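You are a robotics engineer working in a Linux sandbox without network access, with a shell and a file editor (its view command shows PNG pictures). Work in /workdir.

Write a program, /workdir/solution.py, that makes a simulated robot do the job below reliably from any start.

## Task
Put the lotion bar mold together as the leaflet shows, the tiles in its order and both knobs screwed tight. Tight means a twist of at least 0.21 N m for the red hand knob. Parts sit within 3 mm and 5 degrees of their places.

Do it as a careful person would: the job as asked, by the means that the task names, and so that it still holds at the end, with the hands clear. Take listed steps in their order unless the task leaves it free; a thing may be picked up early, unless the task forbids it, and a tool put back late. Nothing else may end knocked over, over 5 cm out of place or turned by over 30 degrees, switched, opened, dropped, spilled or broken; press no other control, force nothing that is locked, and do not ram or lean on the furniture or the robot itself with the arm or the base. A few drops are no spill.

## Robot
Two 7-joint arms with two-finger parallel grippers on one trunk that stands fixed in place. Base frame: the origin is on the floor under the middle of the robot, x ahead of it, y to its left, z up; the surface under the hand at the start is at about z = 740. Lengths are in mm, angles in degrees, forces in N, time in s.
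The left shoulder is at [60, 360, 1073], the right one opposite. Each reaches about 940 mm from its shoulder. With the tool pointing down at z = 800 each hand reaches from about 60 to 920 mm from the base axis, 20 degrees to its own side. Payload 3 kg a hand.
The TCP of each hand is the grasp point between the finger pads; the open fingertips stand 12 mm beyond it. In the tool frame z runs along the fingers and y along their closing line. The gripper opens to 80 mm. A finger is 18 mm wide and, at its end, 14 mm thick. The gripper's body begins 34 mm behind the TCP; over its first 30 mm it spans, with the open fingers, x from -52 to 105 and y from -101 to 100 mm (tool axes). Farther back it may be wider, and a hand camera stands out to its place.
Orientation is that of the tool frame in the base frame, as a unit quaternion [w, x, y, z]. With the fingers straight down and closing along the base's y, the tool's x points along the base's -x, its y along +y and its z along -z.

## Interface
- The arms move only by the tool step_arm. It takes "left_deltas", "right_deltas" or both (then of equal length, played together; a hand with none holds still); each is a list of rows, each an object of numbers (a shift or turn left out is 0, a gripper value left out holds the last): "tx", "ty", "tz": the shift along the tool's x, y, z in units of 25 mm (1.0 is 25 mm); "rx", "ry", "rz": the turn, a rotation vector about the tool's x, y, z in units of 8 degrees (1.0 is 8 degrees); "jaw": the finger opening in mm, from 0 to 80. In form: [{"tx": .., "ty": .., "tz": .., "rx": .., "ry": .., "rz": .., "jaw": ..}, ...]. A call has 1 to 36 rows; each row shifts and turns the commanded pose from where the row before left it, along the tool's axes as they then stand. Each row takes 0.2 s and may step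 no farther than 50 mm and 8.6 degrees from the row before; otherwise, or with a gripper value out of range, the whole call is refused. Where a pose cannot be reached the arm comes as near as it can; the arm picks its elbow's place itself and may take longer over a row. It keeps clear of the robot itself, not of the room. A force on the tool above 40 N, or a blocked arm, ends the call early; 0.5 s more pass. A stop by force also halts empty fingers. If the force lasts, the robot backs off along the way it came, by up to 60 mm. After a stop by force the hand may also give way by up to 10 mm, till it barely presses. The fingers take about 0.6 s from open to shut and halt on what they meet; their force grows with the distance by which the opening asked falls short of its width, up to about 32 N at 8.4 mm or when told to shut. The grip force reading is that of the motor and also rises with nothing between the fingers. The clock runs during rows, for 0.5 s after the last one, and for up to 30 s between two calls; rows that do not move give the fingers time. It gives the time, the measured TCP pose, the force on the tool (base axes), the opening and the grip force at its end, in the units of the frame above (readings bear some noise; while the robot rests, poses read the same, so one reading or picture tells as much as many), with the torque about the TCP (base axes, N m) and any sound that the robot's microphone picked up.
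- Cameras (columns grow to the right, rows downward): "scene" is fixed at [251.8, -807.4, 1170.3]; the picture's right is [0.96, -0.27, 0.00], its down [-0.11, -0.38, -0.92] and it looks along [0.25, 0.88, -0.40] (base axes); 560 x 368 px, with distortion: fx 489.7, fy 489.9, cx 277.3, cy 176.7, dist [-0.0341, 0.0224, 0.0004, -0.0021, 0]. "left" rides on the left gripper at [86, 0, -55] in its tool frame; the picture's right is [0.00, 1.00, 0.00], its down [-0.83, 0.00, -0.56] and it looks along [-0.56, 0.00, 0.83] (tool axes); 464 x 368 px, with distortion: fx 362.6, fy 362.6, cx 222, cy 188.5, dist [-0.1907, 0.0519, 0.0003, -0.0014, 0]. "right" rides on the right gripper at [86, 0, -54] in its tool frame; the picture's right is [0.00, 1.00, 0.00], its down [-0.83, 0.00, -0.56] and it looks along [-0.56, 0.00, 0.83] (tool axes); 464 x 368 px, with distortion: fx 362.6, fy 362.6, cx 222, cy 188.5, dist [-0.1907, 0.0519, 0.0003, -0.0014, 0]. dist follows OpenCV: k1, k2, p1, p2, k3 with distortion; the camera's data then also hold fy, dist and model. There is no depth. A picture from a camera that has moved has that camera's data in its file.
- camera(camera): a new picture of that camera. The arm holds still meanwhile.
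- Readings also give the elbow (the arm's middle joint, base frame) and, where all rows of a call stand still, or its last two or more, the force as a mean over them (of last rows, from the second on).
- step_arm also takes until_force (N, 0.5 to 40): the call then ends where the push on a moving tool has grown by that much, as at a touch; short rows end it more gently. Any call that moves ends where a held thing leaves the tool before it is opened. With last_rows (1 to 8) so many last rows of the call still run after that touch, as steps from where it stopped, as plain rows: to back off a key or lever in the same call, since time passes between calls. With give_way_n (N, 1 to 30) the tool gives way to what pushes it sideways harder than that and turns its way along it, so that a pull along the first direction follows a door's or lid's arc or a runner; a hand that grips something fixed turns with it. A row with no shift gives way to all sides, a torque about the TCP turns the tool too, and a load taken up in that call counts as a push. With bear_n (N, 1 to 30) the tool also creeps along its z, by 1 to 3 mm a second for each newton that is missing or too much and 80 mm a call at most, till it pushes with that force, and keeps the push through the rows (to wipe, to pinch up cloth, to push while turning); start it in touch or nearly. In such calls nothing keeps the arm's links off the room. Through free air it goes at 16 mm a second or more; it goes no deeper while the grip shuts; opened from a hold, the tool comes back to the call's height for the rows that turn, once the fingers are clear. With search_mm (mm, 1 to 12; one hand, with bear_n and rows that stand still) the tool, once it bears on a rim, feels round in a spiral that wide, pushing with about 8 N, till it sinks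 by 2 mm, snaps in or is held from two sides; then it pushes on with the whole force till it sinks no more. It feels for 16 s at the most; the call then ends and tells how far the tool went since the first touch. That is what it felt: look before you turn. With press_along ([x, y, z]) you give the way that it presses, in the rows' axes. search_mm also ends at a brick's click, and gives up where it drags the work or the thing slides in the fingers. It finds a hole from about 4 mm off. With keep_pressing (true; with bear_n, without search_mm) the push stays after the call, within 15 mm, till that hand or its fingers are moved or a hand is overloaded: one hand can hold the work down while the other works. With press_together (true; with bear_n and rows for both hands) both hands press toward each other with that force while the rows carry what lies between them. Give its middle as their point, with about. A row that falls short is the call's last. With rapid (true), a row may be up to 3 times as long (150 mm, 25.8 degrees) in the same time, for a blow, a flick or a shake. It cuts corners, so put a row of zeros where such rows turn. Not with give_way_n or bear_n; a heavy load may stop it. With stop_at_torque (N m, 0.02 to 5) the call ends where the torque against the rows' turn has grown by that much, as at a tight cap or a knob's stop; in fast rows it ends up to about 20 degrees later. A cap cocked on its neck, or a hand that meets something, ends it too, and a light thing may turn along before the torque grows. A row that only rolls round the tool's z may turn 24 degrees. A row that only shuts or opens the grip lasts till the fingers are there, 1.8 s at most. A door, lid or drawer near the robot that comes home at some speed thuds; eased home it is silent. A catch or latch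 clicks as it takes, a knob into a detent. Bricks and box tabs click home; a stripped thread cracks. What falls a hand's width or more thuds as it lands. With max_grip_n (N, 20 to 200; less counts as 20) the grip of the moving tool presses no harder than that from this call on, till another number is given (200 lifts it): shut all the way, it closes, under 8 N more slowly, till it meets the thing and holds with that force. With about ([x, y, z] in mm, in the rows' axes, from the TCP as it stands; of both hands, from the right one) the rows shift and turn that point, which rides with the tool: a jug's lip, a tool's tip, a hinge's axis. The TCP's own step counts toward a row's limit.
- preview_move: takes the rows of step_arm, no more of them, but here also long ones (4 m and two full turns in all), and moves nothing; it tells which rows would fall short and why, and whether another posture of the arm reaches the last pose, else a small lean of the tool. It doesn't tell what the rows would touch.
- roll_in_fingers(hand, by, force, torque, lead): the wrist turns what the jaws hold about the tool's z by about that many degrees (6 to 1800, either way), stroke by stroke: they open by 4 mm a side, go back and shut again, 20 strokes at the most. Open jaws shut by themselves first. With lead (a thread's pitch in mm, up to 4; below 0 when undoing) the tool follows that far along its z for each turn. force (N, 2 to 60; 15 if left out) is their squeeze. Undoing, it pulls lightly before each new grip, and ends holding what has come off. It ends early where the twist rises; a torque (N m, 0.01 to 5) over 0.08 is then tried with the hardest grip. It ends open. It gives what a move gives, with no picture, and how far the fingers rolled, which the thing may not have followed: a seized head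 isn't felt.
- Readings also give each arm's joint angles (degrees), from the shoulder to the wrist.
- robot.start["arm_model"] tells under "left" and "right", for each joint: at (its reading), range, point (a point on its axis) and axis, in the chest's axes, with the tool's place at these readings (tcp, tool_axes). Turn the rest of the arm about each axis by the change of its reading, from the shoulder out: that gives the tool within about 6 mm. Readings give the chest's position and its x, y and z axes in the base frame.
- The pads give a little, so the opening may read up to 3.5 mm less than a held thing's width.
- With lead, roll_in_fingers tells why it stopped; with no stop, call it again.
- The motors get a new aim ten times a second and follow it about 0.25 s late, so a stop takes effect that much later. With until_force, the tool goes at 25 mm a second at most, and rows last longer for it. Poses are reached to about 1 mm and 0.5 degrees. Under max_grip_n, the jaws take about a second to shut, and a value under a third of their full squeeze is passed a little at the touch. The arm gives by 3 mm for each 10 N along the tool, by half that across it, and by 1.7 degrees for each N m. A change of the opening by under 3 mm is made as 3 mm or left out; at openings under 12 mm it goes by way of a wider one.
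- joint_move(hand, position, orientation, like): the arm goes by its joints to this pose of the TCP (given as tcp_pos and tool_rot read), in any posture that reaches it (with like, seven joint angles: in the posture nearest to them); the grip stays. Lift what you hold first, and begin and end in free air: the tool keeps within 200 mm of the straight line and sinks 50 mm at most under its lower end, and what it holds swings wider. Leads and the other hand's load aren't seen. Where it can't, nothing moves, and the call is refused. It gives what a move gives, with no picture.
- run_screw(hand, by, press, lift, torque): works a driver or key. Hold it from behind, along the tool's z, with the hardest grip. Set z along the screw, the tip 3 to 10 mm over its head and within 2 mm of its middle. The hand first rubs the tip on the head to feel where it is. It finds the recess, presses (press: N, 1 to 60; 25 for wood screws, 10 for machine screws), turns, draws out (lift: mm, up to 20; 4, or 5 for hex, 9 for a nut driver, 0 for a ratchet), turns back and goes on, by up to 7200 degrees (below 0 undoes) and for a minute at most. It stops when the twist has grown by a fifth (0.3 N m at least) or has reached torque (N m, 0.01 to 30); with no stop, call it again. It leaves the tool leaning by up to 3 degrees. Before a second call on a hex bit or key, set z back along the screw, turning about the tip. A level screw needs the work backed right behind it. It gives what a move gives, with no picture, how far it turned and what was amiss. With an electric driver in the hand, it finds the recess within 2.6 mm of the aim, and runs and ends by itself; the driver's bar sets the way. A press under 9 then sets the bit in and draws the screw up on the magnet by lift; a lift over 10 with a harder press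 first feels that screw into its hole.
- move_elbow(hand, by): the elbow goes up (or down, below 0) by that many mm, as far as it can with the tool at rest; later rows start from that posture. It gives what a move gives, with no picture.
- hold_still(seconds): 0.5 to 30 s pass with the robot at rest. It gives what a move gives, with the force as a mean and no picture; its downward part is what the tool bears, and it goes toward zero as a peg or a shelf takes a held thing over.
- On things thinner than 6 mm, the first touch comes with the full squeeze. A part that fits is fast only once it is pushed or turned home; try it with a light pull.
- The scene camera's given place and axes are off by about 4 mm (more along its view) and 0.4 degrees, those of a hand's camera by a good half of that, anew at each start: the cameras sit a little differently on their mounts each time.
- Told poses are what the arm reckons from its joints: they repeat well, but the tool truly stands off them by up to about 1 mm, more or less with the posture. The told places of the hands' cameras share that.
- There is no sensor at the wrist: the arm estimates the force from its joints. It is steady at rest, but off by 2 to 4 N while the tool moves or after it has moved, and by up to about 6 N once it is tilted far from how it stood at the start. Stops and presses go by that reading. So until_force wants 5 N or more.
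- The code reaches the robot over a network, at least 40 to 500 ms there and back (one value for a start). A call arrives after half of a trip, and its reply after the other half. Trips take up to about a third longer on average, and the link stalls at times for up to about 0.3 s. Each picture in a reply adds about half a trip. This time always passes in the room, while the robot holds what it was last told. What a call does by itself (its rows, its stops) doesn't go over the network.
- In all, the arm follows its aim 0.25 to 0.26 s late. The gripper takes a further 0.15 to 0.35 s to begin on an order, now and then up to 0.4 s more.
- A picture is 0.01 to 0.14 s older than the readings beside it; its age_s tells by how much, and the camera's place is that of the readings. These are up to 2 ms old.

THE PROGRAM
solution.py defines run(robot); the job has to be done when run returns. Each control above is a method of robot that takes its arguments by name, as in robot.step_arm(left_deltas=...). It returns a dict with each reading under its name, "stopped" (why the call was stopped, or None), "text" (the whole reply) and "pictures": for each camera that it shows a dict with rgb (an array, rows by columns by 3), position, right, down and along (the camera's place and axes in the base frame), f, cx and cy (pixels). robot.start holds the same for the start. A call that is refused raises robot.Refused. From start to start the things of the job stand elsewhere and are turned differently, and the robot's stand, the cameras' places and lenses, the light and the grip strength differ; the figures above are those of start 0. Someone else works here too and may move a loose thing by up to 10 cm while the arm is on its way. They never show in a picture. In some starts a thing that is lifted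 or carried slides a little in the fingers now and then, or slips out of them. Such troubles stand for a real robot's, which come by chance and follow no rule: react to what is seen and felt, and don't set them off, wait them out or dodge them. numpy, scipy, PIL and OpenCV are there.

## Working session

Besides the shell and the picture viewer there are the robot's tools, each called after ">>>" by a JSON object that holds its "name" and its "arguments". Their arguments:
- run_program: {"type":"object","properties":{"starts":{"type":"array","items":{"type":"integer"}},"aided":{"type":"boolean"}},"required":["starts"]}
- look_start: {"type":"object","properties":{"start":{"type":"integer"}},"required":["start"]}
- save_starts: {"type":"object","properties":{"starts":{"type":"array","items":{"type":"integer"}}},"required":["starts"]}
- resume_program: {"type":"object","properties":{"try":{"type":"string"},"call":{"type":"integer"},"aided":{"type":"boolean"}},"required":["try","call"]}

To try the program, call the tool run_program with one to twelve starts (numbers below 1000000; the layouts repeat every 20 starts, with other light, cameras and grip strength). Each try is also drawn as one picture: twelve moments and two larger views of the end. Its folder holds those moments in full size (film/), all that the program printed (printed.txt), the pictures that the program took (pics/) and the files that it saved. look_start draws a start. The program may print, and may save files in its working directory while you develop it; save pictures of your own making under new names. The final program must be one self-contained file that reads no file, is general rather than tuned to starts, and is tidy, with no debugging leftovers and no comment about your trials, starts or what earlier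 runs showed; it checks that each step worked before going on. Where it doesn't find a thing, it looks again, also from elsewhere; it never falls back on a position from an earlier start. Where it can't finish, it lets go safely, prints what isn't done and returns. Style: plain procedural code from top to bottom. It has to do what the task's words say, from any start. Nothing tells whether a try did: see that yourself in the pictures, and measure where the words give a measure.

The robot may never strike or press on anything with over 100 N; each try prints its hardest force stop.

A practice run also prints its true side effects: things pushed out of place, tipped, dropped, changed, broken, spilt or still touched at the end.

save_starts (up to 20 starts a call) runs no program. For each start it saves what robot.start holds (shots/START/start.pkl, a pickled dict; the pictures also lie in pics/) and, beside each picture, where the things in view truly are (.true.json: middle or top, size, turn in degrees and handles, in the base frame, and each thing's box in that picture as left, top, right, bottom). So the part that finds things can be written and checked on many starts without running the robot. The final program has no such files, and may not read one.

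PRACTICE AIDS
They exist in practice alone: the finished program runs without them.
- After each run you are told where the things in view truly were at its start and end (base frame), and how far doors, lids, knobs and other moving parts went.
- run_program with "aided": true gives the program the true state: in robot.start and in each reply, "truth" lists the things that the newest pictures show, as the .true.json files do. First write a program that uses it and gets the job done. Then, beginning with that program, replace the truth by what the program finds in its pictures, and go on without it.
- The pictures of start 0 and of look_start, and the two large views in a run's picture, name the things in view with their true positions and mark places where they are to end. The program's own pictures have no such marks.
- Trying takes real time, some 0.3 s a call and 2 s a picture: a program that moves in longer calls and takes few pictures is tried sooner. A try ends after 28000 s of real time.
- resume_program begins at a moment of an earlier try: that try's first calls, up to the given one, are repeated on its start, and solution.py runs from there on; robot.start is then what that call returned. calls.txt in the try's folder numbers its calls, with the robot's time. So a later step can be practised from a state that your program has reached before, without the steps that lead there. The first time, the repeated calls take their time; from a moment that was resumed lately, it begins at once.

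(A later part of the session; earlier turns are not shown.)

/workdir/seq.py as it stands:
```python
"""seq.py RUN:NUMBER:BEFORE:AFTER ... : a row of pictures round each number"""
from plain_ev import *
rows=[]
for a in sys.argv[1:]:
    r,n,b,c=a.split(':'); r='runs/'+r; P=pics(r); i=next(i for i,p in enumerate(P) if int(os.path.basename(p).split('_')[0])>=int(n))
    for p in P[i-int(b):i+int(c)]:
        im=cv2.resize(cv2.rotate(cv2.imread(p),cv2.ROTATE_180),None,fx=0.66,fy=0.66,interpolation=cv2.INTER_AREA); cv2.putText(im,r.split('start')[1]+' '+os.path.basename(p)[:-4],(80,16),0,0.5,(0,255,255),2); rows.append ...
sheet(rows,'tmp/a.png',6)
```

View /workdir/runs/048_start133/film.png

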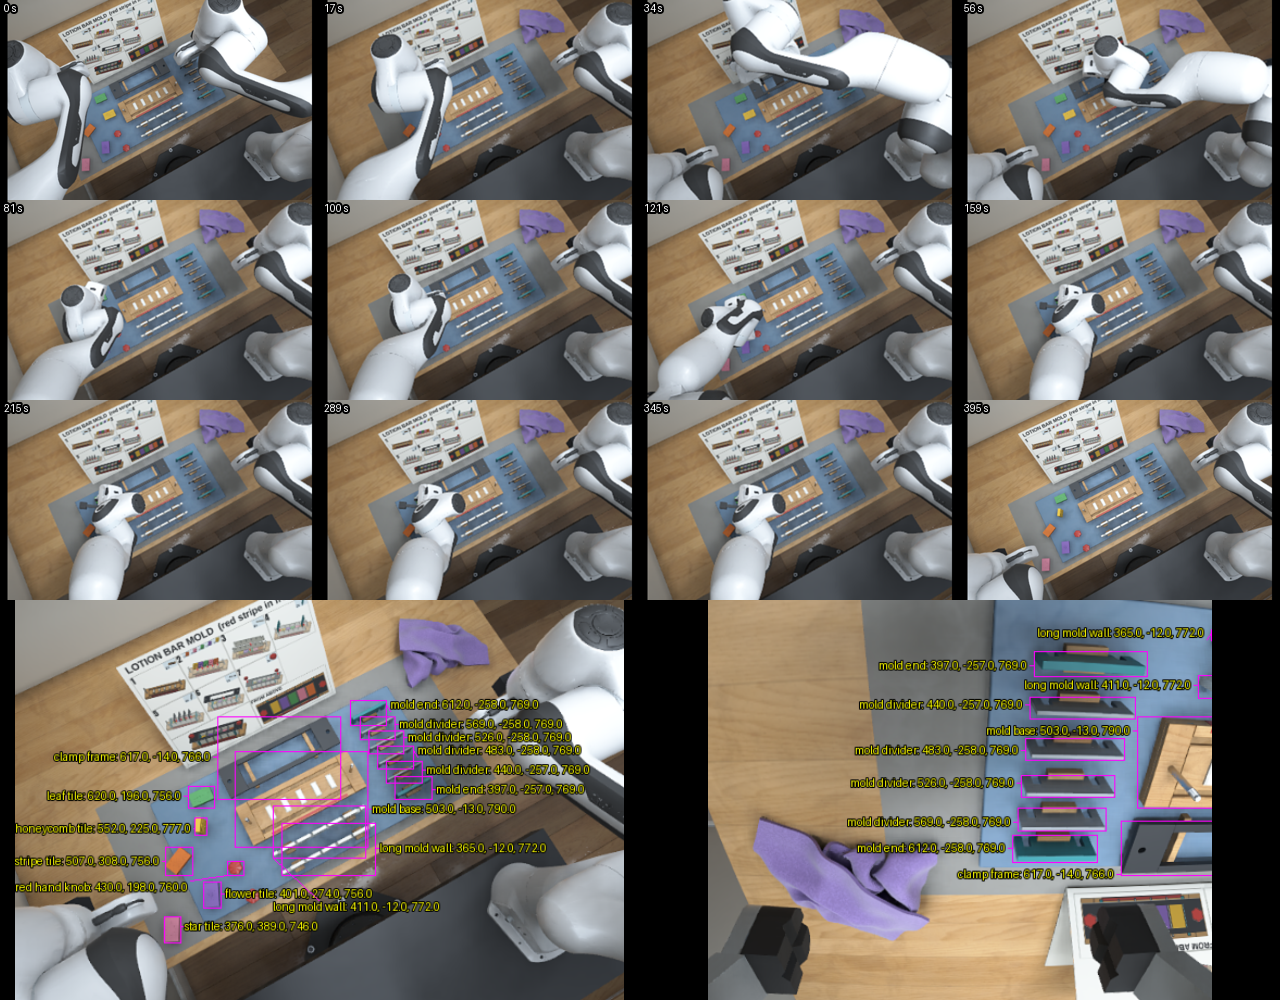

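```bash
cd /workdir && python seq.py 048_start133:57:0:18 && cat src/i_job.py
```

```text
# ---------------------------------------------------------------- handling a part

# spots on top of a part: where its height is checked, and where it is pressed down
PRESS_AT = {"tile": [(0, 0, TILE_THICK)], "wall": [(x, 0, WALL_HEIGHT) for x in (-80, 80)],
            "end": [(x, 0, PLATE_HEIGHT) for x in (-16, 16)], "divider": [(x, 0, PLATE_HEIGHT) for x in (-16, 16)],
            "frame": [(x, 0, FRAME_THICK) for x in (-110, 110)]}
# a part that stays less than this over its seat is well started in it
STARTED = {"tile": 4, "wall": 4.5, "end": 16, "divider": 16, "frame": 10, "knob": 10}


def let_go(arm, width, back=35):
    """Opens the fingers a little and draws them back off the part."""
    move(arm, jaw=min(max(width + RELEASE_GAP, arm["opening"]), OPEN), rest=2)
    arm["load"] = None
    move(arm, arm["aim"] @ shift(z=-back), pace=12)


def holding(arm, width):
    """Tells whether the fingers are shut on something of this width."""
    return width - min(4, width / 2) < arm["opening"] < width + 5


def pick(job, plan):
    """Grips and lifts the part. Tells how it went: "held", "again" or "lost"."""
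    arm, part, grip, width = plan["arm"], plan["part"], plan["grip"], plan["width"]
    planned = part["pose"]
    if not travel(job, arm, raised(shift(z=70) @ planned @ grip, HOVER), jaw=OPEN):
        part["trouble"][arm["hand"]] += 10
        return "again"
    views = [look(arm)]
    if not remeasure(job, views, part, 5):
        return "lost"
    if length(difference(part["pose"], planned)) > 8:
        return "again"
    closing = (part["pose"] @ grip)[:3, 1]
    above = shift(*(22 * ((0, 0, 1) - closing[2] * closing)))
    move(arm, jaw=min(width + PICK_GAP, OPEN), rest=0)
    move(arm, above @ part["pose"] @ grip, pace=15, rest=2)
    if not remeasure(job, views + [look(arm)], part, 1.5):
        return "lost"
    move(arm, part["pose"] @ grip, pace=5, until_force=10)
    if length(difference(arm["pose"], part["pose"] @ grip)[:3]) > 3:
        part["trouble"][arm["hand"]] += 2
        move(arm, above @ arm["aim"], pace=10)
        return "lost"
    miss = inverse(part["pose"] @ grip) @ arm["pose"]
    arm["load"], arm["held"] = part, inverse(grip @ shift(miss[0, 3], 0, miss[2, 3]) @ turn(y=rotation_vector(miss)[1]))
    stand = vacant_stand(job, part)
    if stand and length(difference(stand["pose"], part["pose"])[:3]) < 6:
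        stand["pose"] = flat_pose(*part["pose"][:3, 3], heading(part["pose"]))
    move(arm, jaw=0, rest=2)
    if not holding(arm, width):
        let_go(arm, max(width, arm["opening"]))
        return "lost"
    for giver in job["arms"]:
        if giver is not arm and giver["load"]:
            let_go(giver, giver["opening"] + 6, back=80)
    move(arm, shift(z=25) @ arm["aim"], pace=8)
    return "held"


def set_down(job, arm, width, attitude=np.eye(4)):
    """Sets the load down: in a stand if it is held so that it can go there, else on a free spot of the board."""
    part = arm["load"]
    stand = vacant_stand(job, part) if lean(arm["held"]) > 140 and width < 20 else None
    if stand:
        goal = min((stand["pose"] @ turn(z=flip) @ inverse(arm["held"]) for flip in (0, 180)),
                   key=lambda tool: effort(arm["hand"], tool))
    else:
        goal = free_spot(job, arm, attitude)
    level = stand["pose"][2, 3] if stand else BOARD_TOP
    travel(job, arm, shift(z=20) @ goal)
    if holding(arm, width):
        measure_load(arm, [look(arm)])
        move(arm, shift(z=level - 1 - bottom(part["kind"], goal @ arm["held"])) @ goal, pace=4, until_force=7)
    part["pose"] = arm["pose"] @ arm["held"]
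    let_go(arm, width + 6)


def line_up(job, arm, seat, width):
    """Brings the load over its seat. Gives the tool's pose with the load seated, or None."""
    entry, goal = ENTRY[arm["load"]["kind"]], job["base"]["pose"] @ seat @ inverse(arm["held"])
    if not travel(job, arm, shift(z=entry + 35) @ goal):
        return None
    views = [look(arm)]
    for _ in range(3):
        move(arm, shift(z=entry + 11) @ goal, pace=6, until_force=15)
        views.append(look(arm))
        if not (holding(arm, width) and measure_load(arm, views[-2:])):
            return None
        mold = mold_in_view(job, views[-2:], slack=SLACK)
        if mold is None:
            return None
        goal = mold @ seat @ inverse(arm["held"])
        error = difference(goal, views[-1]["tool"])
        if length(error[:2]) < 2.5 and length(error[3:]) < 2:
            break
    return goal


def bear_down(arm, **options):
    """Presses the load straight down with 10 N."""
    rows = {arm["hand"] + "_deltas": [{} for _ in range(8)]}
    take_reading(arm, arm["robot"].step_arm(**rows, bear_n=10, press_along=(-arm["pose"][2, :3]).tolist(), **options))
    arm["aim"] = arm["pose"]


def push_home(arm, goal, width):
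    """Lowers the load into its seat; if it sticks, presses, and then feels round. Gives how far short it stays."""
    kind = arm["load"]["kind"]
    move(arm, shift(z=ENTRY[kind] + 3) @ goal, pace=5)
    move(arm, shift(z=-2) @ goal, pace=3, until_force=8, rest=0)
    for limit, options in ((1.5, {}), (3, {"search_mm": 3})):
        if arm["pose"][2, 3] - goal[2, 3] > limit + 8 * (kind == "knob") and holding(arm, width):
            bear_down(arm, **options)
    return arm["pose"][2, 3] - goal[2, 3]


def sits(part, seat, off):
    """Tells whether a part is in its seat, and notes it; a knob need only be on its stud."""
    if off is None or lean(off) > 3.5:
        return False
    if part["kind"] == "knob":
        there, place = length(off[:2, 3]) < 3 and off[2, 3] < 9, flat_pose(0, 0, off[2, 3], heading(off))
    else:
        errors = apply(off, PRESS_AT[part["kind"]]) - PRESS_AT[part["kind"]]
        there = length(errors.mean(0)[:2]) < 2.4 and -4 < errors[:, 2].max() < 2 and abs(heading(off)) < 3.5
        place = shift(*off[:2, 3])
    if there:
        part["seat"] = seat @ place
    return there


def press(job, arm, tool, depth, force, way=None):
    """Sets the shut fingers on what lies at tool or up to depth under it; with a way, they drag it along."""
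    if travel(job, arm, raised(shift(z=20) @ tool, HOVER), jaw=0):
        move(arm, shift(z=8) @ tool, pace=10)
        move(arm, shift(z=-depth) @ tool, pace=3, until_force=force, rest=0)
        if way is not None:
            move(arm, shift(z=-2.5) @ arm["pose"], pace=2)
            move(arm, shift(*way) @ arm["aim"], pace=4, until_force=15)
        move(arm, shift(z=30) @ arm["pose"], pace=12)


def see_home(job, part, seat):
    """Looks at a part from two sides, and presses it down if it sticks. Tells "seated", "again" or "lost"."""
    middle = apply(job["base"]["pose"] @ seat, np.mean(PRESS_AT.get(part["kind"], [MIDDLE["knob"]]), axis=0))
    for presses_left in (2, 1, 0):
        off = misfit(job, look_around(job, middle, 260 if part["kind"] in ("wall", "frame") else 200), part, seat)
        if off is None:
            return "lost"
        if sits(part, seat, off):
            return "seated"
        if length(off[:2, 3]) > 3 or off[2, 3] > STARTED[part["kind"]] or part["kind"] == "knob" or not presses_left:
            return "again"
        _, arm, tool = pressing(job, part, max(apply(part["pose"], PRESS_AT[part["kind"]]), key=lambda point: point[2]))
        press(job, arm, tool, ENTRY[part["kind"]] + 5, 20)


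def insert(job, plan):
    """Puts the load into its seat. Tells "seated", "again" or "lost"."""
    arm, part, seat, width = plan["arm"], plan["part"], plan["seat"], plan["width"]
    for _ in range(3):
        goal = line_up(job, arm, seat, width) if holding(arm, width) else None
        if not holding(arm, width):
            part["pose"], arm["load"] = arm["pose"] @ arm["held"], None
            return "lost"
        if goal is None:
            break
        if push_home(arm, goal, width) < STARTED[part["kind"]]:
            let_go(arm, width)
            return see_home(job, part, seat)
        move(arm, shift(z=ENTRY[part["kind"]] + 11) @ goal, pace=6)
    part["trouble"][arm["hand"]] += 2
    set_down(job, arm, width)
    measure_mold(job)
    return "lost"


def hand_over(job, plan):
    """Holds a plate upright in the air for the other hand to take and insert. Tells "seated", "again" or "lost"."""
    giver, part, then = plan["arm"], plan["part"], plan["then"]
    swing(giver, plan["shown"])
    for _ in range(3):
        if not holding(giver, plan["width"]) or length(difference(giver["pose"], plan["shown"])) > 10:
            break
        part["pose"] = giver["pose"] @ giver["held"]
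        swing(then["arm"], shift(z=120) @ part["pose"] @ then["grip"])
        if pick(job, then) == "held":
            return insert(job, then)
    park(job, then["arm"])
    swing(giver, tool_pose(*HAND_OVER))
    set_down(job, giver, plan["width"])
    return "lost"


# ---------------------------------------------------------------- the job

KNOB_SEATS = [shift(u, 0, MOLD_TOP + FRAME_THICK) for u in (STUD_AT, -STUD_AT)]
THREAD = 1.25


def cheapest(plans):
    return min(filter(None, plans), key=lambda plan: plan["cost"], default=None)


def choose(job, parts, seat):
    """The best plan for one of the parts: straight to the seat, else by way of a free spot or of the other hand."""
    best, fallen = None, [part for part in parts if part["kind"] in PLATES and lean(part["pose"]) > 8]
    for part in sorted(parts, key=lambda part: apart(part["pose"], job["base"]["pose"] @ seat)):
        best = seat_plan(job, part, seat, best["cost"] - 1 if best else 25) or best
    if best is None or best["cost"] > 9:
        other = cheapest(regrip_plan(job, part) for part in parts if part["kind"] in LIES)
        best = other if other and (best is None or other["cost"] + 6 < best["cost"]) else best
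    return best or cheapest([hand_over_plan(job, part, seat) for part in fallen]
                            + [clearing_plan(job, part) for part in fallen])


def on_mold(job, part):
    """Tells whether a part lies on or over the base."""
    points = apply(inverse(job["base"]["pose"]) @ part["pose"], INSIDE[part["kind"]])
    return ((np.abs(points[:, :2]) < (150, 45)).all(1) & (points[:, 2] > BASE_TOP)).any()


def check_walls(job):
    """Till an end holds them, the walls can be knocked over in their grooves; such a one counts as loose again."""
    kinds = [thing["kind"] for thing in seated(job)]
    for wall in [thing for thing in seated(job) if thing["kind"] == "wall" and "end" not in kinds]:
        if see_home(job, wall, wall["seat"]) != "seated":
            wall["seat"] = None


def search_for(job, part):
    """Looks for a tile or knob where it was last; failing that, and for any other part, all over the table."""
    kind, colour = part["kind"], part["colour"]
    if kind in LIES:
        part["pose"] = shift(z=BOARD_TOP - bottom(kind, part["pose"])) @ part["pose"]
    if kind not in LIES or not inspect(job, part):
        check_walls(job)
        survey(job)
        if missing(job, kind, colour):
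            survey(job)
        for other in loose(job, kind, colour):
            other["inspected"] &= apart(other["pose"], part["pose"]) > 25


def found_in_seat(job, kind, colour, seat):
    """Looks for a missing part in its seat. Tells whether it is seated there."""
    part = new_thing(kind, job["base"]["pose"] @ seat, colour)
    job["things"].append(part)
    outcome = see_home(job, part, seat)
    if outcome == "lost":
        job["things"].pop()
    return outcome == "seated"


def carry(job, plan):
    """Takes the load where the plan says. Tells "seated", "again" or "lost"."""
    if "then" in plan:
        return hand_over(job, plan)
    if plan["seat"] is not None:
        return insert(job, plan)
    set_down(job, plan["arm"], plan["width"], plan["attitude"])
    return "lost"


def install(job, kind, colour, seat):
    """Gets a part of this kind into the seat, first of all one that lies on the mold. Tells whether it did."""
    misses, dragged, done = 0, np.zeros(3), len(seated(job))
    for attempt in range(15):
        if len(seated(job)) < done:
            break
        if attempt and missing(job, kind, colour) and found_in_seat(job, kind, colour, seat):
            return True
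        parts = [part for part in loose(job, kind, colour) if part["inspected"] or inspect(job, part)]
        parts = [part for part in parts if on_mold(job, part) and attempt < 8] or parts
        plan = choose(job, parts, seat)
        if parts and kind not in LIES and (plan is None or misses > 2):
            plan, misses = drag_plan(job, parts[attempt % len(parts)], seat, dragged) or plan, 0
        if plan is None:
            survey(job)
            continue
        if "way" in plan:
            press(job, plan["arm"], plan["tool"], 12, 8, plan["way"])
            outcome, dragged = "lost", plan["way"]
        else:
            outcome = pick(job, plan)
            misses = 0 if outcome == "held" else misses + 1
        if outcome == "held":
            outcome = carry(job, plan)
        if outcome == "seated":
            return True
        if outcome != "again":
            search_for(job, plan["part"])
    return False


def occupant(job, kind, seat):
    """The part of this kind that is in the seat, or None."""
    parts = [thing for thing in seated(job) if thing["kind"] == kind]
    return next((part for part in parts if apart(part["seat"], seat) < 10), None)


def knob_stays(job, arm, knob, seat):
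    """Measures a knob on its stud anew; if it has come off, looks for it."""
    if sits(knob, seat, misfit(job, [look(arm)], knob, seat)) or see_home(job, knob, seat) == "seated":
        return True
    knob["seat"] = None
    search_for(job, knob)
    return False


def turn_knob(job, knob, seat):
    """Screws a knob on by some turns with the hardest grip. Tells whether it is down and turns no further."""
    tools = [tool_pose(*apply(knob["pose"], (0, 0, 16)), yaw) for yaw in range(0, 360, 15)]
    arm, tool = min(itertools.product(job["arms"], tools), key=lambda pair: effort(pair[0]["hand"], pair[1]))
    travel(job, arm, shift(z=35) @ tool, jaw=48)
    if not knob_stays(job, arm, knob, seat):
        return False
    before = inverse(seat) @ knob["seat"]
    tool[:3, 3] = apply(knob["pose"], (0, 0, 16))
    if not (travel(job, arm, shift(z=35) @ tool, jaw=48) and move(arm, tool, pace=6, until_force=10)):
        move(arm, shift(z=35) @ tool, pace=12)
        return False
    angle = 210.0 + 60 * int(np.clip((before[2, 3] - 2) * 6 / THREAD, 0, 11))
    reply = arm["robot"].roll_in_fingers(hand=arm["hand"], by=angle, lead=THREAD, force=60, torque=0.6)
    take_reading(arm, reply)
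    arm["aim"] = arm["pose"]
    let_go(arm, 32)
    if not knob_stays(job, arm, knob, seat):
        return False
    after = inverse(seat) @ knob["seat"]
    tried = abs(wrapped(reply["fingers rolled"], 60)) > 20 or "twist" in (reply["stopped"] or "")
    return tried and after[2, 3] < 3 and abs(wrapped(heading(before) - heading(after), 60)) < 10


def tighten(job):
    """Screws the knobs down by turns, since one alone would lever the frame up. Tells whether both are tight."""
    tight = 0
    for seat in 14 * KNOB_SEATS:
        if not (occupant(job, "knob", seat) or install(job, "knob", "red", seat)):
            break
        tight = tight + 1 if turn_knob(job, occupant(job, "knob", seat), seat) else 0
        if tight == 2:
            break
    return tight == 2


def leaflet_steps(job):
    """The leaflet's steps: a name, the part's kind and colour, and its seat. Plates go to the farthest seat first."""
    stands = [thing["pose"] for thing in job["things"] if thing["kind"] == "divider stand"]
    way = -1 if sum((inverse(job["base"]["pose"]) @ stand)[0, 3] for stand in stands) > 0 else 1
    steps = [(f"{colour} tile", "tile", colour, flat_pose(PITCH * (i - 2), 0, BASE_TOP, 90))
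             for i, colour in enumerate(job["order"])]
    steps += [("wall", "wall", "pale", shift(0, v, WALL_FOOT)) for v in (WALL_AT, -WALL_AT)]
    steps += [("end", "end", "teal", flat_pose(way * u, 0, BASE_TOP, 90)) for u in (END_AT, -END_AT)]
    steps += [("divider", "divider", "pale", flat_pose(way * PITCH * u, 0, BASE_TOP, 90))
              for u in (1.5, 0.5, -0.5, -1.5)]
    steps += [("clamp frame", "frame", "dark", shift(z=MOLD_TOP))]
    return steps + [("knob", "knob", "red", seat) for seat in KNOB_SEATS]


def open_steps(job, todo):
    return [(name, kind, colour, seat) for name, kind, colour, seat in todo if occupant(job, kind, seat) is None]


def prepare(job):
    """Surveys the table, again from elsewhere while something is missing. Tells whether the work can begin."""
    for _ in range(3):
        ready = survey(job)
        if ready and not any(missing(job, kind, colour) for kind, colour in STOCK):
            break
    return ready


def assemble(job):
    """Does the leaflet's steps in their order. Gives what isn't done, or None."""
    if not prepare(job):
        return "nothing is put together, as the leaflet, the board or the base wasn't found"
    todo, setbacks = leaflet_steps(job), 0
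    while open_steps(job, todo):
        done = len(seated(job))
        if not install(job, *open_steps(job, todo)[0][1:]):
            setbacks += 1
            if len(seated(job)) >= done or setbacks > 3:
                return "still to be fitted and screwed down: " + ", ".join(step[0] for step in open_steps(job, todo))
    if not tighten(job):
        return "the knobs aren't tight"
    return None if measure_mold(job) else "the finished mold couldn't be checked"


def clear_hands(job):
    """Sets down whatever is still held, and takes both hands away from the table."""
    for arm in job["arms"]:
        if arm["load"]:
            set_down(job, arm, arm["opening"])
        park(job, arm)


def run(robot):
    job = {"arms": [new_arm(robot, hand) for hand in SIDE], "things": [], "board": None, "base": None, "order": None,
           "rounds": 0}
    try:
        undone = assemble(job)
    except robot.Refused as refusal:
        undone = f"the work was broken off, as the robot refused a call ({refusal})"
    try:
        clear_hands(job)
    except robot.Refused as refusal:
        undone = undone or f"the hands aren't clear, as the robot refused a call ({refusal})"
    print(f"Not done: {undone}." if undone else "The mold is put together and both knobs are tight.")
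```

View /workdir/tmp/a.png

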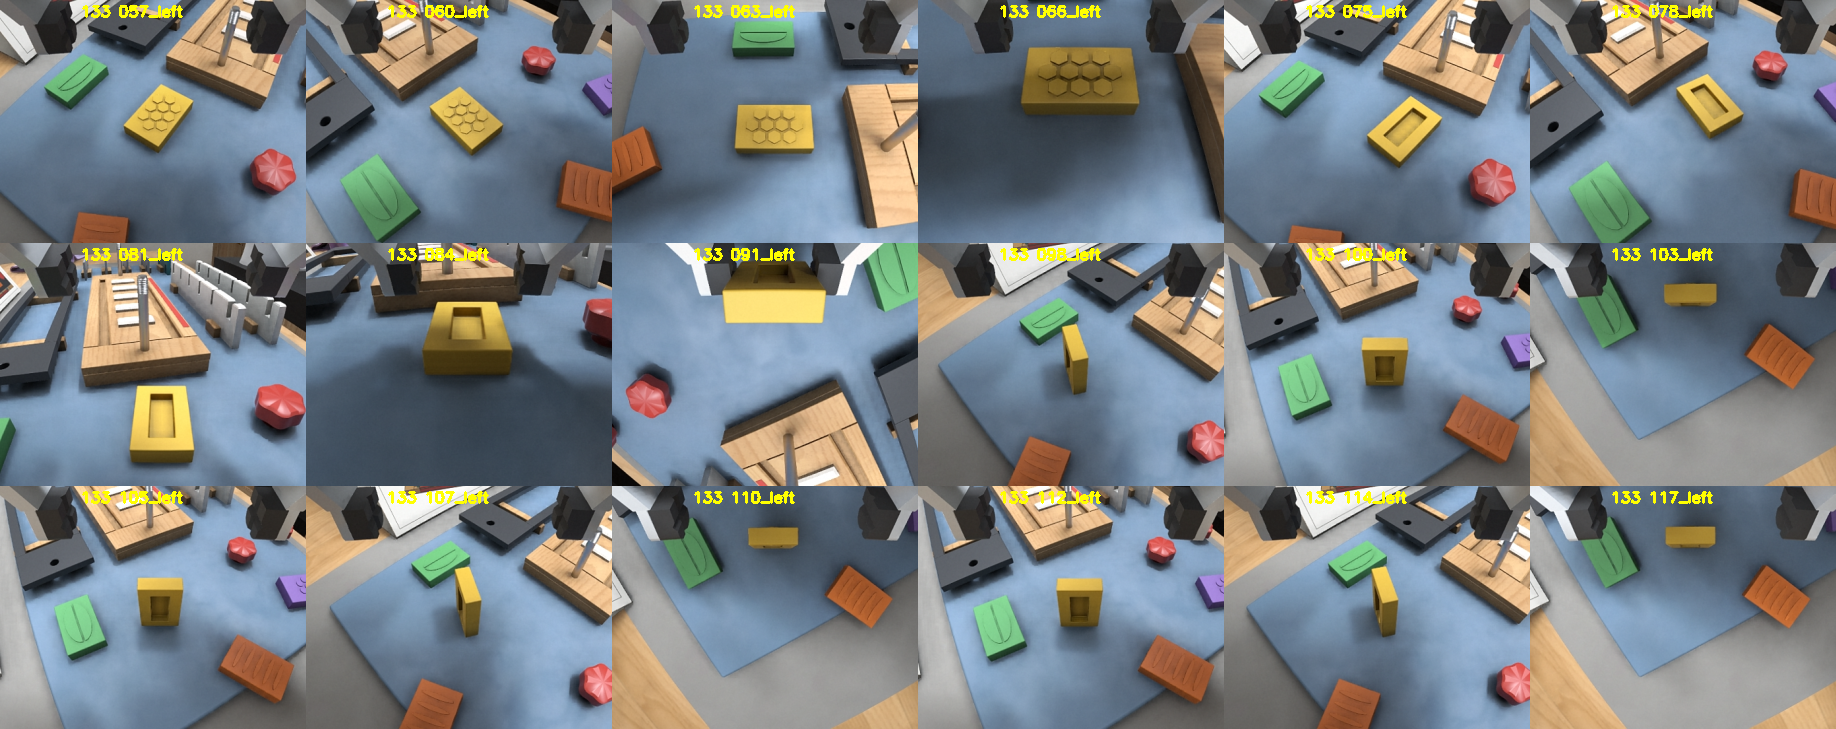

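```bash
cd /workdir && ls src && cat src/h_measure.py && grep -n "^def \|^[A-Z_]* =" src/[b-g]*.py | cut -c1-150
```

```text
a_geom.py
b_models.py
c_fit.py
d_find.py
e_arm.py
f_room.py
g_grip.py
h_measure.py
i_job.py
# ---------------------------------------------------------------- measuring from close by

# how far over its seat a part begins to engage; a wall passes close by the tiles' ends
ENTRY = {"tile": 5, "wall": 18, "end": 38, "divider": 38, "frame": 21, "knob": 13}
# while the mold's fit is poorer than the first figure, a search of that handicap and width follows
MOLD_SEARCHES = ((1, 0, None), (1, 0, (1, 1, 3, 0, 0, 0.4)), (0.75, 0.06, (5, 5, 2, 0, 0, 1)),
                 (0.55, 0.07, (12, 12, 0, 0, 0, 5)), (0.52, 0.1, (28, 28, 0, 0, 0, 10)))
# for a part in the hand: a handicap, how far it may have slid, the search's width, and its freedom in x, z and pitch
LOAD_SEARCHES = ((0, 0, None, (0.6, 0.6, 0.4)), (0.1, 0, (0, 0, 8, 0, 0, 0), (0.6, 6, 0.4)),
                 (0.15, 14, (0, 0, 7, 0, 0, 0), (1, 6, 1)), (0.18, 4, (2, 0, 12, 0, 12, 0), (1.5, 6, 8)))


def new_thing(kind, pose, colour=None):
    """Only parts have a colour. trouble is a cost that grows for each hand as it fails with the part."""
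    return {"kind": kind, "pose": pose, "colour": colour, "seat": None, "inspected": False,
            "trouble": {"left": 0.0, "right": 0.5}}


def seated(job):
    return [thing for thing in job["things"] if thing["seat"] is not None]


def loose(job, kind, colour):
    return [thing for thing in job["things"]
            if (thing["kind"], thing["colour"]) == (kind, colour) and thing["seat"] is None]


def mold_shape(job, but=None):
    """The shape of the base with all that sits on it."""
    return joined([(SHAPES[thing["kind"]], thing["seat"]) for thing in seated(job) if thing is not but])


def standing(pose):
    """The pose, set flat on the board."""
    return flat_pose(*pose[:2, 3], BOARD_TOP, heading(pose))


def move_mold(job, pose):
    """Notes where the mold stands, flat on the board."""
    for thing in seated(job):
        thing["pose"] = standing(pose) @ thing["seat"]


def viewpoints(job, arm, target, distance):
    """Two tool poses from which the camera sees the target from different sides."""
    others, points, poses = obstacles(job["things"]), hand_points(OPEN)[::3], []
    for yaw, tilt in itertools.product(range(0, 360, 15), (0, 15)):
        tool = tool_pose(0, 0, 0, yaw, tilt)
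        camera = tool @ MOUNT
        tool[:3, 3] = target - distance * camera[:3, 2] - camera[:3, 3]
        eye = {"camera": tool @ MOUNT}
        blocked = any(hidden(eye, target[None] + (0, 0, 12), form, pose, 0)[0] and length(pose[:3, 3] - target) > 25
                      for form, pose in others)
        if room(apply(tool, points), others) > 20:
            poses.append((effort(arm["hand"], tool) + tilt / 15 + 3 * blocked, yaw, tool))
    pairs = [(a[0] + b[0], a[2], b[2]) for a, b in itertools.combinations(poses, 2) if abs(wrapped(a[1] - b[1])) >= 75]
    return min(pairs, key=lambda pair: pair[0], default=(np.inf,))


def look_around(job, target, distance):
    """Pictures of the target from two sides, by the empty hand that gets there best."""
    ways = [(viewpoints(job, arm, target, distance), arm) for arm in job["arms"] if arm["load"] is None]
    (cost, *poses), arm = min(ways, key=lambda pair: pair[0][0] + (pair[1]["pose"][2, 3] > HIGH + 40))
    views = []
    for pose in sorted(poses, key=lambda pose: length(difference(pose, arm["pose"])[3:])) if cost < np.inf else ():
        travel(job, arm, pose, jaw=OPEN)
        views.append(look(arm))
    return views


def mold_in_view(job, views, but=None, slack=0.01):
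    """The base's pose as these pictures show it, or None. Its edges repeat, so a near fit goes before a far one."""
    form, others = mold_shape(job, but), obstacles(job["things"], *(thing for thing in seated(job) if thing is not but))
    pose, score, freedom = None, 0.0, (4, 4, 1, 0.2, 0.2, 2)
    for enough, handicap, search in MOLD_SEARCHES:
        if views and score < enough:
            found, share = fit(views, form, job["base"]["pose"], others, search, freedom, slack=slack)
            if handicap > 0.06:
                found, share = fit(views, form, found, others, (5, 5, 0, 0, 0, 2), freedom, slack=slack)
            pose, score = max((pose, score), (found, share - handicap), key=lambda result: result[1])
    if score < 0.36:
        return None
    move_mold(job, pose)
    return pose


def measure_mold(job):
    """Measures the base and what sits on it from close by. Tells whether it was there."""
    views = look_around(job, apply(job["base"]["pose"], (0, 0, BASE_TOP)), 260)
    return mold_in_view(job, views, slack=SLACK) is not None


def blob(view, colour, point, reach):
    """The patch of a colour that lies nearest to a point, or None if there is none within reach."""
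    mask = cv2.morphologyEx(np.uint8(colour_map(view, colour) > 0), cv2.MORPH_CLOSE, np.ones((3, 3)))
    mask = cv2.morphologyEx(mask, cv2.MORPH_OPEN, np.ones((3, 3)))
    _, labels, stats, centres = cv2.connectedComponentsWithStats(mask)
    scale = view["focal"][0] / length(point - view["camera"][:3, 3])
    distances = np.linalg.norm(centres - project(view, point[None]), axis=1) / scale
    distances[(stats[:, cv2.CC_STAT_AREA] < 150 * scale ** 2) | (np.arange(len(stats)) == 0)] = np.inf
    return labels == distances.argmin() if distances.min() < reach else None


def overlap(views, masks, kind, pose):
    """How well the part's outline at this pose covers the patches: the shared area over the joint area."""
    shares = []
    for view, mask in zip(views, masks):
        corners = cv2.convexHull(np.int32(16 * project(view, apply(pose, SHAPES[kind]["points"]))))
        drawn = cv2.fillConvexPoly(np.zeros(mask.shape, np.uint8), corners, 1, shift=4) > 0
        shares.append(np.count_nonzero(drawn & mask) / np.count_nonzero(drawn | mask))
    return np.mean(shares)


def sees_underside(view, pose, steepness):
    """Tells whether the camera sees a part's underside, the sine of its angle to it being over steepness."""
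    sight = apply(inverse(pose), view["camera"][:3, 3])
    return sight[2] < -steepness * length(sight)


def hole_shows(views, pose):
    """Above 0 where a knob's dark hole shows as it should at this pose, below 0 where it is missing."""
    rings, votes = np.array([apply(pose, circle(0, 0, 0, radius, 16)[0][:, :3]) for radius in (2.2, 6.7)]), []
    for view in views:
        hole, boss = sample(view["smooth"][..., 0], project(view, rings)).mean(1)
        votes.append(np.clip(5 * (0.85 - hole / boss), -1, 1) * sees_underside(view, pose, 0.4))
    return np.mean(votes)


def recess_shows(views, pose):
    """Above 0 where a tile's recess shows as it should at this pose, below 0 where it is missing."""
    views = [view for view in views if sees_underside(view, pose, 0.25)]
    return fit(views, SHAPES["recess"], pose, (), None, 6 * [0.3], slack=SLACK)[1] - 0.55 if views else 0.0


def lying_pose(views, kind, colour, near, others):
    """The pose of a tile or knob near a point, whichever way up it lies, or None."""
    masks = [blob(view, colour, near, 45) for view in views]
    if any(mask is None for mask in masks):
        return None
    matrix, pull = 0.001 * np.eye(3), 0.001 * near
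    for view, mask in zip(views, masks):
        eye = view["camera"][:3, 3]
        ray = on_level(view, np.argwhere(mask).mean(0)[::-1], TABLE)[0] - eye
        across = np.eye(3) - np.outer(ray, ray) / (ray @ ray)
        matrix, pull = matrix + across, pull + across @ eye
    middle = np.linalg.solve(matrix, pull)
    results = []
    for rest in LIES[kind]:
        guesses = [shift(*middle) @ turn(z=yaw) @ rest @ inverse(shift(*MIDDLE[kind])) for yaw in range(0, 360, 10)]
        guess = max(guesses, key=lambda pose: overlap(views, masks, kind, pose))
        pose, share = fit(views, SHAPES[kind], guess, others, (2, 2, 2, 0, 0, 6), (4, 4, 4, 10, 10, 10), slack=SLACK)
        hole = hole_shows(views, pose) if kind == "knob" else 0
        results.append((share + 2 * overlap(views, masks, kind, pose) + 0.3 * hole, pose))
    score, pose = max(results, key=lambda result: result[0])
    if lean(pose) < (4 if kind == "tile" else 9):
        pose = flat_pose(*pose[:3, 3], heading(pose))
    if kind == "tile":
        pose = max((pose, rolled(kind, pose, 180)), key=lambda turned: recess_shows(views, turned))
    return pose if score > 1.9 else None


def laid_flat(views, kind, pose, others):
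    """A plate's pose, made level if its middle is so low that it must lie flat on the board or the table."""
    x, y, z = apply(pose, MIDDLE[kind])
    for level in np.array([BOARD_TOP, TABLE]) + PLATES[kind][1] / 2:
        if abs(pose[2, 1]) > 0.98 and abs(z - level) < 3:
            middle = flat_pose(x, y, level, heading(pose)) @ turn(x=90 * np.sign(pose[2, 1]))
            guess = middle @ inverse(shift(*MIDDLE[kind]))
            return fit(views, SHAPES[kind], guess, others, (3, 0, 4, 0, 1, 0), (4, 0.3, 4, 0.2, 3, 0.2), slack=SLACK)[0]
    return pose


def resting_pose(views, things, kind, colour, guess):
    """The pose of a larger part near guess, whichever way it stands, lies or leans, or None."""
    pose, share = best_fits(views, kind, colour, [guess], obstacles(things), (4, 4, 4, 4, 0, 0))[0]
    if share < 0.75 or lean(pose) > 4:
        pose, share = fallen_pose(views, things, kind, colour, guess)
    if kind in PLATES:
        pose = laid_flat(views, kind, pose, obstacles(things))
    if kind == "frame" and lean(pose) > 90:
        pose = rolled(kind, pose, 180)
    if lean(pose) < 3:
        pose = flat_pose(*pose[:3, 3], heading(pose))
    return pose if share > 0.55 else None


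def inspect(job, part):
    """Looks closely at how a part lies. Tells whether it was there."""
    kind, rest = part["kind"], [thing for thing in job["things"] if thing is not part]
    near = apply(part["pose"], MIDDLE[kind])
    views = look_around(job, near, 260 if kind in ("wall", "frame") else 200)
    if not views:
        return False
    if kind in LIES:
        pose = lying_pose(views, kind, part["colour"], near, obstacles(rest))
    else:
        pose = resting_pose(views, rest, kind, part["colour"], part["pose"])
    if pose is not None:
        part["pose"], part["inspected"] = pose, True
    return pose is not None


def remeasure(job, views, part, reach):
    """Corrects a resting part's pose, as far as it is free to lie otherwise. Tells whether it was there."""
    others, tilt = obstacles(job["things"], part), 2 if abs(wrapped(lean(part["pose"]), 90)) > 2 else 0.15
    rise = 3.5 if tilt > 1 or part["kind"] in LIES else 0.8
    level = turn(*rotation_vector(inverse(part["pose"]))) @ turn(z=heading(part["pose"]))
    pose, share = fit(views, SHAPES[part["kind"]], part["pose"], others, search=(reach, reach, rise, 0, 0, reach / 2),
                      freedom=(reach, reach, rise, tilt, tilt, reach), pivot=level, slack=SLACK)
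    there = (share > (0.3 if part["kind"] == "knob" else 0.5)
             and colour_share(views, part["kind"], part["colour"], pose, others) > 0.6)
    if there:
        part["pose"] = pose
    return there


def measure_load(arm, views):
    """Corrects the held part's pose in the hand: as gripped, slid, or slid and turned. Tells whether it is there."""
    part, pads, results = arm["load"], inverse(arm["held"]) @ shift(z=5), []
    in_hand = [dict(view, tool=np.eye(4), camera=arm["mount"]) for view in views]
    down = -views[-1]["tool"][2, :3] * (1, 0, 1)
    for handicap, slid, search, (x, z, pitch) in LOAD_SEARCHES:
        pose, share = fit(in_hand, SHAPES[part["kind"]], shift(*slid * down) @ arm["held"], (), search,
                          (x, 0.25, z, 0.15, pitch, 0.15), pads)
        results.append((share * colour_share(in_hand, part["kind"], part["colour"], pose, ()) - handicap, pose))
    score, pose = max(results, key=lambda result: result[0])
    if score > 0.2:
        part["pose"], arm["held"] = views[-1]["tool"] @ pose, pose
    return score > 0.2


def misfit(job, views, part, seat):
    """The pose of a part that is in or over its seat, in the seat's frame, or None."""
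    part["pose"] = job["base"]["pose"] @ seat
    mold = mold_in_view(job, views, part)
    if mold is None:
        return None
    form, others, half = SHAPES[part["kind"]], obstacles(job["things"], part), ENTRY[part["kind"]] / 2
    if part["kind"] == "knob":
        freedom = (2, 2, 3, 2, 2, 8)
        pose, _ = max((fit(views, form, mold @ seat @ flat_pose(0, 0, 5, yaw), others, (3, 3, 6, 0, 0, 0), freedom)
                       for yaw in range(-24, 25, 12)), key=lambda result: result[1])
        part["pose"], share = fit(views, form, pose, others, (0.5, 0.5, 0.5, 0, 0, 8), freedom)
    else:
        freedom = (2, 2, 3, 2, 2, 2)
        home, share = fit(views, form, mold @ seat, others, None, freedom)
        stuck = fit(views, form, mold @ seat @ shift(z=half), others, (3, 3, half + 2, 0, 4, 0), freedom)
        part["pose"], share = max((home, share + 0.05), stuck, key=lambda result: result[1])
    return inverse(mold @ seat) @ part["pose"] if share > 0.45 else None


# ---------------------------------------------------------------- surveying the table

STOCK = {("frame", "dark"): 1, ("wall", "pale"): 2, ("end", "teal"): 2, ("divider", "pale"): 4, ("knob", "red"): 2,
         **{("tile", colour): 1 for colour in TILE_COLOURS}}
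# x, y, z and tilt of the tool for pictures that together cover the arms' reach
LOOKOUTS = {"left": ((430, 290, 1110, 28), (530, 420, 1110, 28), (530, 160, 1110, 28),
                     (560, 130, 1060, 5), (560, 380, 1060, 5)),
            "right": ((430, -110, 1110, 28), (530, -240, 1110, 28), (530, 20, 1110, 28),
                      (560, 50, 1060, 5), (560, -200, 1060, 5))}


def missing(job, kind, colour):
    """How many parts of a kind are nowhere to be seen."""
    return STOCK[kind, colour] - sum((thing["kind"], thing["colour"]) == (kind, colour) for thing in job["things"])


def overview(job):
    """Pictures of the whole table from both hands; each round takes them from other places."""
    views, angle = [], 2.4 * job["rounds"]
    aside = shift(50 * np.sin(angle), 50 * np.cos(angle) - 50, 0)
    for arm in job["arms"]:
        own = []
        for x, y, z, tilt in LOOKOUTS[arm["hand"]]:
            travel(job, arm, aside @ tool_pose(x, y, z, 25 * np.sin(angle), tilt), jaw=OPEN)
            own.append(look(arm))
        if arm["mount"] is MOUNT:
            arm["mount"], arm["gain"] = camera_mount(own), white_balance(own)
        views += [make_view(view["picture"], view["opening"], arm["mount"], arm["gain"]) for view in own]
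    job["rounds"] += 1
    return views


def stripe_in_front(views, pose):
    """The base's pose, turned so that its red stripe lies at its -y."""
    def redness(turned):
        points = apply(turned, [(x, -46, BASE_TOP) for x in range(-90, 91, 5)])
        return sum((sample(colour_map(view, "red"), project(view, points)[None])[0] * in_sight(view, points, ())).sum()
                   for view in views)
    return max((pose, pose @ turn(z=180)), key=redness)


def find_scene(job, views):
    """Finds the leaflet and the board. Tells whether both were found."""
    leaflet, order = read_leaflet(views)
    board = find_board(views)
    if leaflet is not None and board is not None:
        job["order"], job["board"] = order, new_thing("board", board)
        job["things"] = [new_thing("leaflet", leaflet), job["board"]]
    return job["board"] is not None


def find_mold(job, views):
    """Finds the base with what sits on it, wherever it stands."""
    others = obstacles([thing for thing in job["things"] if thing["kind"] == "leaflet"])
    if any(thing["kind"] == "frame" for thing in seated(job)):
        places = rectangles(overhead(views, "dark", BOARD_TOP + MOLD_TOP + FRAME_THICK, others), (296, 78), WINDOW, 4)
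    else:
        wood = overhead(views, "wood", BOARD_TOP + BASE_TOP, others)
        places = rectangles(wood, (300, 100), WINDOW if len(seated(job)) > 3 else (0, 0), 4)
    form, found = mold_shape(job) if job["base"] else SHAPES["base"], []
    for score, x, y, yaw in places:
        guess = stripe_in_front(views, flat_pose(x, y, BOARD_TOP, yaw))
        pose, share = fit(views, form, guess, others, search=(6, 6, 6, 0, 0, 0), freedom=(5, 5, 5, 0.3, 0.3, 3))
        if share > 0.4:
            found.append((score * share, stripe_in_front(views, standing(pose))))
    if found and job["base"] is None:
        job["base"] = dict(new_thing("base", np.eye(4)), seat=np.eye(4))
        job["things"].append(job["base"])
    if found:
        move_mold(job, max(found, key=lambda pair: pair[0])[1])


def find_loose(job, views):
    """Forgets the loose parts and finds them anew. Before the work begins, they also show where their stands are."""
    job["things"] = [thing for thing in job["things"] if thing["colour"] is None or thing["seat"] is not None]
    for kind, colour in STOCK:
        count = missing(job, kind, colour)
        others = obstacles([thing for thing in job["things"] if thing["kind"] in ("leaflet", "base", "wall")
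                            or thing["seat"] is not None])
        poses = find_parts(views, kind, colour, count, others) if count else []
        for pose in poses:
            if kind not in LIES and abs(pose[2, 3] - BOARD_TOP - RESTS[kind][0]) < 6:
                pose = shift(z=RESTS[kind][0]) @ standing(pose)
            stands = [length(difference(pose, thing["pose"])[:3]) for thing in job["things"]
                      if thing["kind"] == kind + " stand"]
            if kind not in LIES and len(seated(job)) == 1 and len(stands) < count and min(stands, default=99) > 25:
                job["things"].append(new_thing(kind + " stand", pose))
                stands.append(0)
            job["things"].append(dict(new_thing(kind, pose, colour), inspected=min(stands, default=99) < 4))


def find_fallen(job, views, kind, colour):
    """Looks closely at the places where a larger part may lie or lean. Tells whether it was at one of them."""
    for pose in fallen_poses(views, job["things"], kind, colour):
        part = new_thing(kind, pose, colour)
        job["things"].append(part)
        if inspect(job, part):
            return True
        job["things"].pop()
    return False


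def survey(job):
    """Looks over the whole table, and finds the mold and the loose parts anew. Tells whether the mold was found."""
    views = overview(job)
    if job["board"] is None and not find_scene(job, views):
        return False
    find_mold(job, views)
    if job["base"] is None:
        return False
    there = measure_mold(job)
    find_loose(job, views)
    for kind, colour in STOCK:
        while kind not in LIES and missing(job, kind, colour):
            if not find_fallen(job, views, kind, colour):
                break
    return there


src/b_models.py:5:BASE_TOP = 20.0
src/b_models.py:7:PITCH = 40.0
src/b_models.py:9:END_AT = 102.0
src/b_models.py:10:PLATE_HEIGHT = 38.0
src/b_models.py:11:MOLD_TOP = BASE_TOP + PLATE_HEIGHT
src/b_models.py:13:TILE_THICK = 12.0
src/b_models.py:14:FINGERTIP = 12.0
src/b_models.py:16:PLATES = {"wall": (236, 8, WALL_HEIGHT), "end": (92, 8, PLATE_HEIGHT), "divider": (92, 4, PLATE_HEIGHT)}
src/b_models.py:17:MIDDLE = {"tile": (0, 0, 6), "knob": (0, 0, 11), "wall": (0, 0, 22), "end": (0, 0, 19), "divider": (0, 0, 19),
src/b_models.py:21:def line(start, end, spacing=2.0, facing=(0, 0, 0), also=(0, 0, 0), margin=1.0):
src/b_models.py:31:def rectangle(x0, x1, y0, y1, z, spacing=2.0):
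src/b_models.py:36:def bevelled(x0, x1, y0, y1, z, bevel, spacing=2.0):
src/b_models.py:46:def uprights(x0, x1, y0, y1, z0, z1, spacing=2.0):
src/b_models.py:50:def circle(x, y, z, radius, count):
src/b_models.py:55:def column(x, radius, lobes, low, high):
src/b_models.py:69:def skin(box, spacing):
src/b_models.py:76:def lattice(boxes, inset):
src/b_models.py:85:def shape(edges, boxes, margin=0.9):
src/b_models.py:92:def base_shape():
src/b_models.py:103:def tile_shape():
src/b_models.py:112:def recess_shape():
src/b_models.py:118:def wall_shape():
src/b_models.py:130:def plate_shape(thickness):
src/b_models.py:148:def frame_shape():
src/b_models.py:157:def knob_shape():
src/b_models.py:164:def joined(pairs):
src/b_models.py:173:def finger_shape(opening):
src/b_models.py:183:def finger_marks(opening):
src/b_models.py:191:SHAPES = {"base": base_shape(), "tile": tile_shape(), "recess": recess_shape(), "wall": wall_shape(),
src/b_models.py:199:INSIDE = {kind: lattice(form["boxes"], 1.5) for kind, form in SHAPES.items()}
src/b_models.py:202:def bottom(kind, pose):
src/b_models.py:207:def rolled(kind, pose, angle):
src/b_models.py:212:def obstacles(things, *but):
src/c_fit.py:4:MOUNT = shift(85.7, 0, -54.6) @ turn(y=-34.26) @ turn(z=90)
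src/c_fit.py:5:SLACK = 0.8
src/c_fit.py:8:def make_view(picture, opening, mount, gain=1.0):
src/c_fit.py:22:def project(view, points):
src/c_fit.py:36:def on_level(view, pixels, z):
src/c_fit.py:45:def in_picture(view, pixels, margin):
src/c_fit.py:50:def sample(image, pixels):
src/c_fit.py:56:def hidden(view, points, form, pose, grow):
src/c_fit.py:70:def in_sight(view, points, others, margin=3):
src/c_fit.py:78:def edge_probes(view, form, pose, others, reach):
src/c_fit.py:106:def nearest_edges(probes, spread):
src/c_fit.py:118:def pose_slopes(probes, frame):
src/c_fit.py:124:def best_step(views, form, pose, frame, others, search):
src/c_fit.py:146:def stepped(pose, step):
src/c_fit.py:150:def fit(views, form, guess, others, search, freedom, pivot=np.eye(4), slack=0.01):
src/c_fit.py:180:def camera_mount(views):
src/d_find.py:3:TABLE = 740.0
src/d_find.py:4:BOARD_TOP = TABLE + 10.5
src/d_find.py:6:CELL = 2.0
src/d_find.py:7:FIELD = np.stack(np.meshgrid(np.arange(260, 940, CELL), np.arange(-540, 720, CELL), indexing="ij"), -1)
src/d_find.py:10:COLOURS = {"yellow": (51, 14, 0.45, 1), "orange": (20, 8, 0.53, 1), "pink": (330, 19, 0.17, 0.55),
src/d_find.py:14:TILE_COLOURS = ("yellow", "orange", "pink", "purple", "green")
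src/d_find.py:18:RESTS = {"frame": (11.7, (296, 78), 18), "wall": (0, (236, 8), 44), "end": (0, (92, 8), 38),
src/d_find.py:21:LIES = {"tile": [turn(x=a) @ turn(z=b) for a in (0, 18, 42, 90) for b in (0, 90)],
src/d_find.py:25:def white_balance(views):
src/d_find.py:39:def colour_map(view, colour):
src/d_find.py:47:def overhead(views, colour, z, others, pictures=None):
src/d_find.py:62:def rectangles(picture, size, window, count):
src/d_find.py:92:def colour_share(views, kind, colour, pose, others):
src/d_find.py:101:def find_board(views):
src/d_find.py:112:def read_leaflet(views):
src/d_find.py:131:def find_parts(views, kind, colour, count, others):
src/d_find.py:144:def silhouette(view, others):
src/d_find.py:154:def clues(view, colour, things):
src/d_find.py:166:def box_faces(kind):
src/d_find.py:177:def covering(views, pictures, kind, guess):
src/d_find.py:200:def best_fits(views, kind, colour, guesses, others, search):
src/d_find.py:209:def fallen_pose(views, things, kind, colour, guess):
src/d_find.py:226:def fallen_poses(views, things, kind, colour):
src/e_arm.py:4:DOWN = turn(y=180)
src/e_arm.py:5:SIDE = {"left": 1, "right": -1}
src/e_arm.py:6:OPEN = 80.0
src/e_arm.py:9:def tool_pose(x, y, z, yaw=0.0, tilt=0.0):
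src/e_arm.py:14:def take_reading(arm, reply):
src/e_arm.py:23:def new_arm(robot, hand):
src/e_arm.py:33:def between(start, goal, pace):
src/e_arm.py:40:def rows_through(poses):
src/e_arm.py:50:def move(arm, *path, jaw=None, pace=40.0, rest=1, **options):
src/e_arm.py:69:def look(arm):
src/f_room.py:6:FINGER = np.vstack([skin((-9, 9, 0, 14.5, -6, FINGERTIP), 3)]
src/f_room.py:8:PALM = np.vstack([skin((-22, 22, -101, 101, -70, -34), 7), skin((-53, -22, -40, 40, -70, -44), 7),
src/f_room.py:13:def hand_points(opening):
src/f_room.py:18:def room(points, others, ground=TABLE):
src/f_room.py:30:def bearing(hand, tool):
src/f_room.py:35:def wrist_turn(hand, tool, about=0.0):
src/f_room.py:40:def cross(a, b):
src/f_room.py:45:def posture(hand, tool):
src/f_room.py:69:def effort(hand, tool):
src/f_room.py:77:def raised(pose, z):
src/f_room.py:82:def route(job, arm, goal):
src/f_room.py:103:def swing(arm, goal):
src/f_room.py:117:def go(job, arm, goal):
src/f_room.py:124:def park(job, arm):
src/f_room.py:131:def travel(job, arm, goal, jaw=None):
src/g_grip.py:5:PINCHES = {"tile": [(shift(z=6) @ turn(z=90), 54, (17, 6)), (shift(z=6), 34, (27, 6))],
src/g_grip.py:10:OFFSETS = {"tile": (-2, 2, -6, 6, -10, 12, -16), "wall": (0,), "end": (0, -16, 16), "divider": (0, -8, 8),
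src/g_grip.py:12:PAD = np.array([(x, 0, z) for x in np.linspace(-8, 8, 5) for z in np.arange(-7.75, FINGERTIP, 0.5)])
src/g_grip.py:13:TIP = np.array([(x, 0, FINGERTIP) for x in (-9, 9)])
src/g_grip.py:16:HAND_OVER = (480, 0, TABLE + 260)
src/g_grip.py:19:def grips(part):
src/g_grip.py:40:def crowding(tool, opening, others):
src/g_grip.py:46:def seat_plan(job, part, seat, limit):
src/g_grip.py:68:def edge_grip(part, about, along, askew=0.0, tilt=0.0, back=0.0):
src/g_grip.py:82:def hand_over_plan(job, part, seat):
src/g_grip.py:106:def clearing_plan(job, part):
src/g_grip.py:126:def pressing(job, part, spot, way=(0, 0, 0)):
src/g_grip.py:136:def drag_plan(job, part, seat, last):
src/g_grip.py:161:def laid_down(kind, grip, attitude, level):
src/g_grip.py:166:def regrip_plan(job, part):
src/g_grip.py:190:def free_spot(job, arm, attitude):
src/g_grip.py:209:def vacant_stand(job, part):
```

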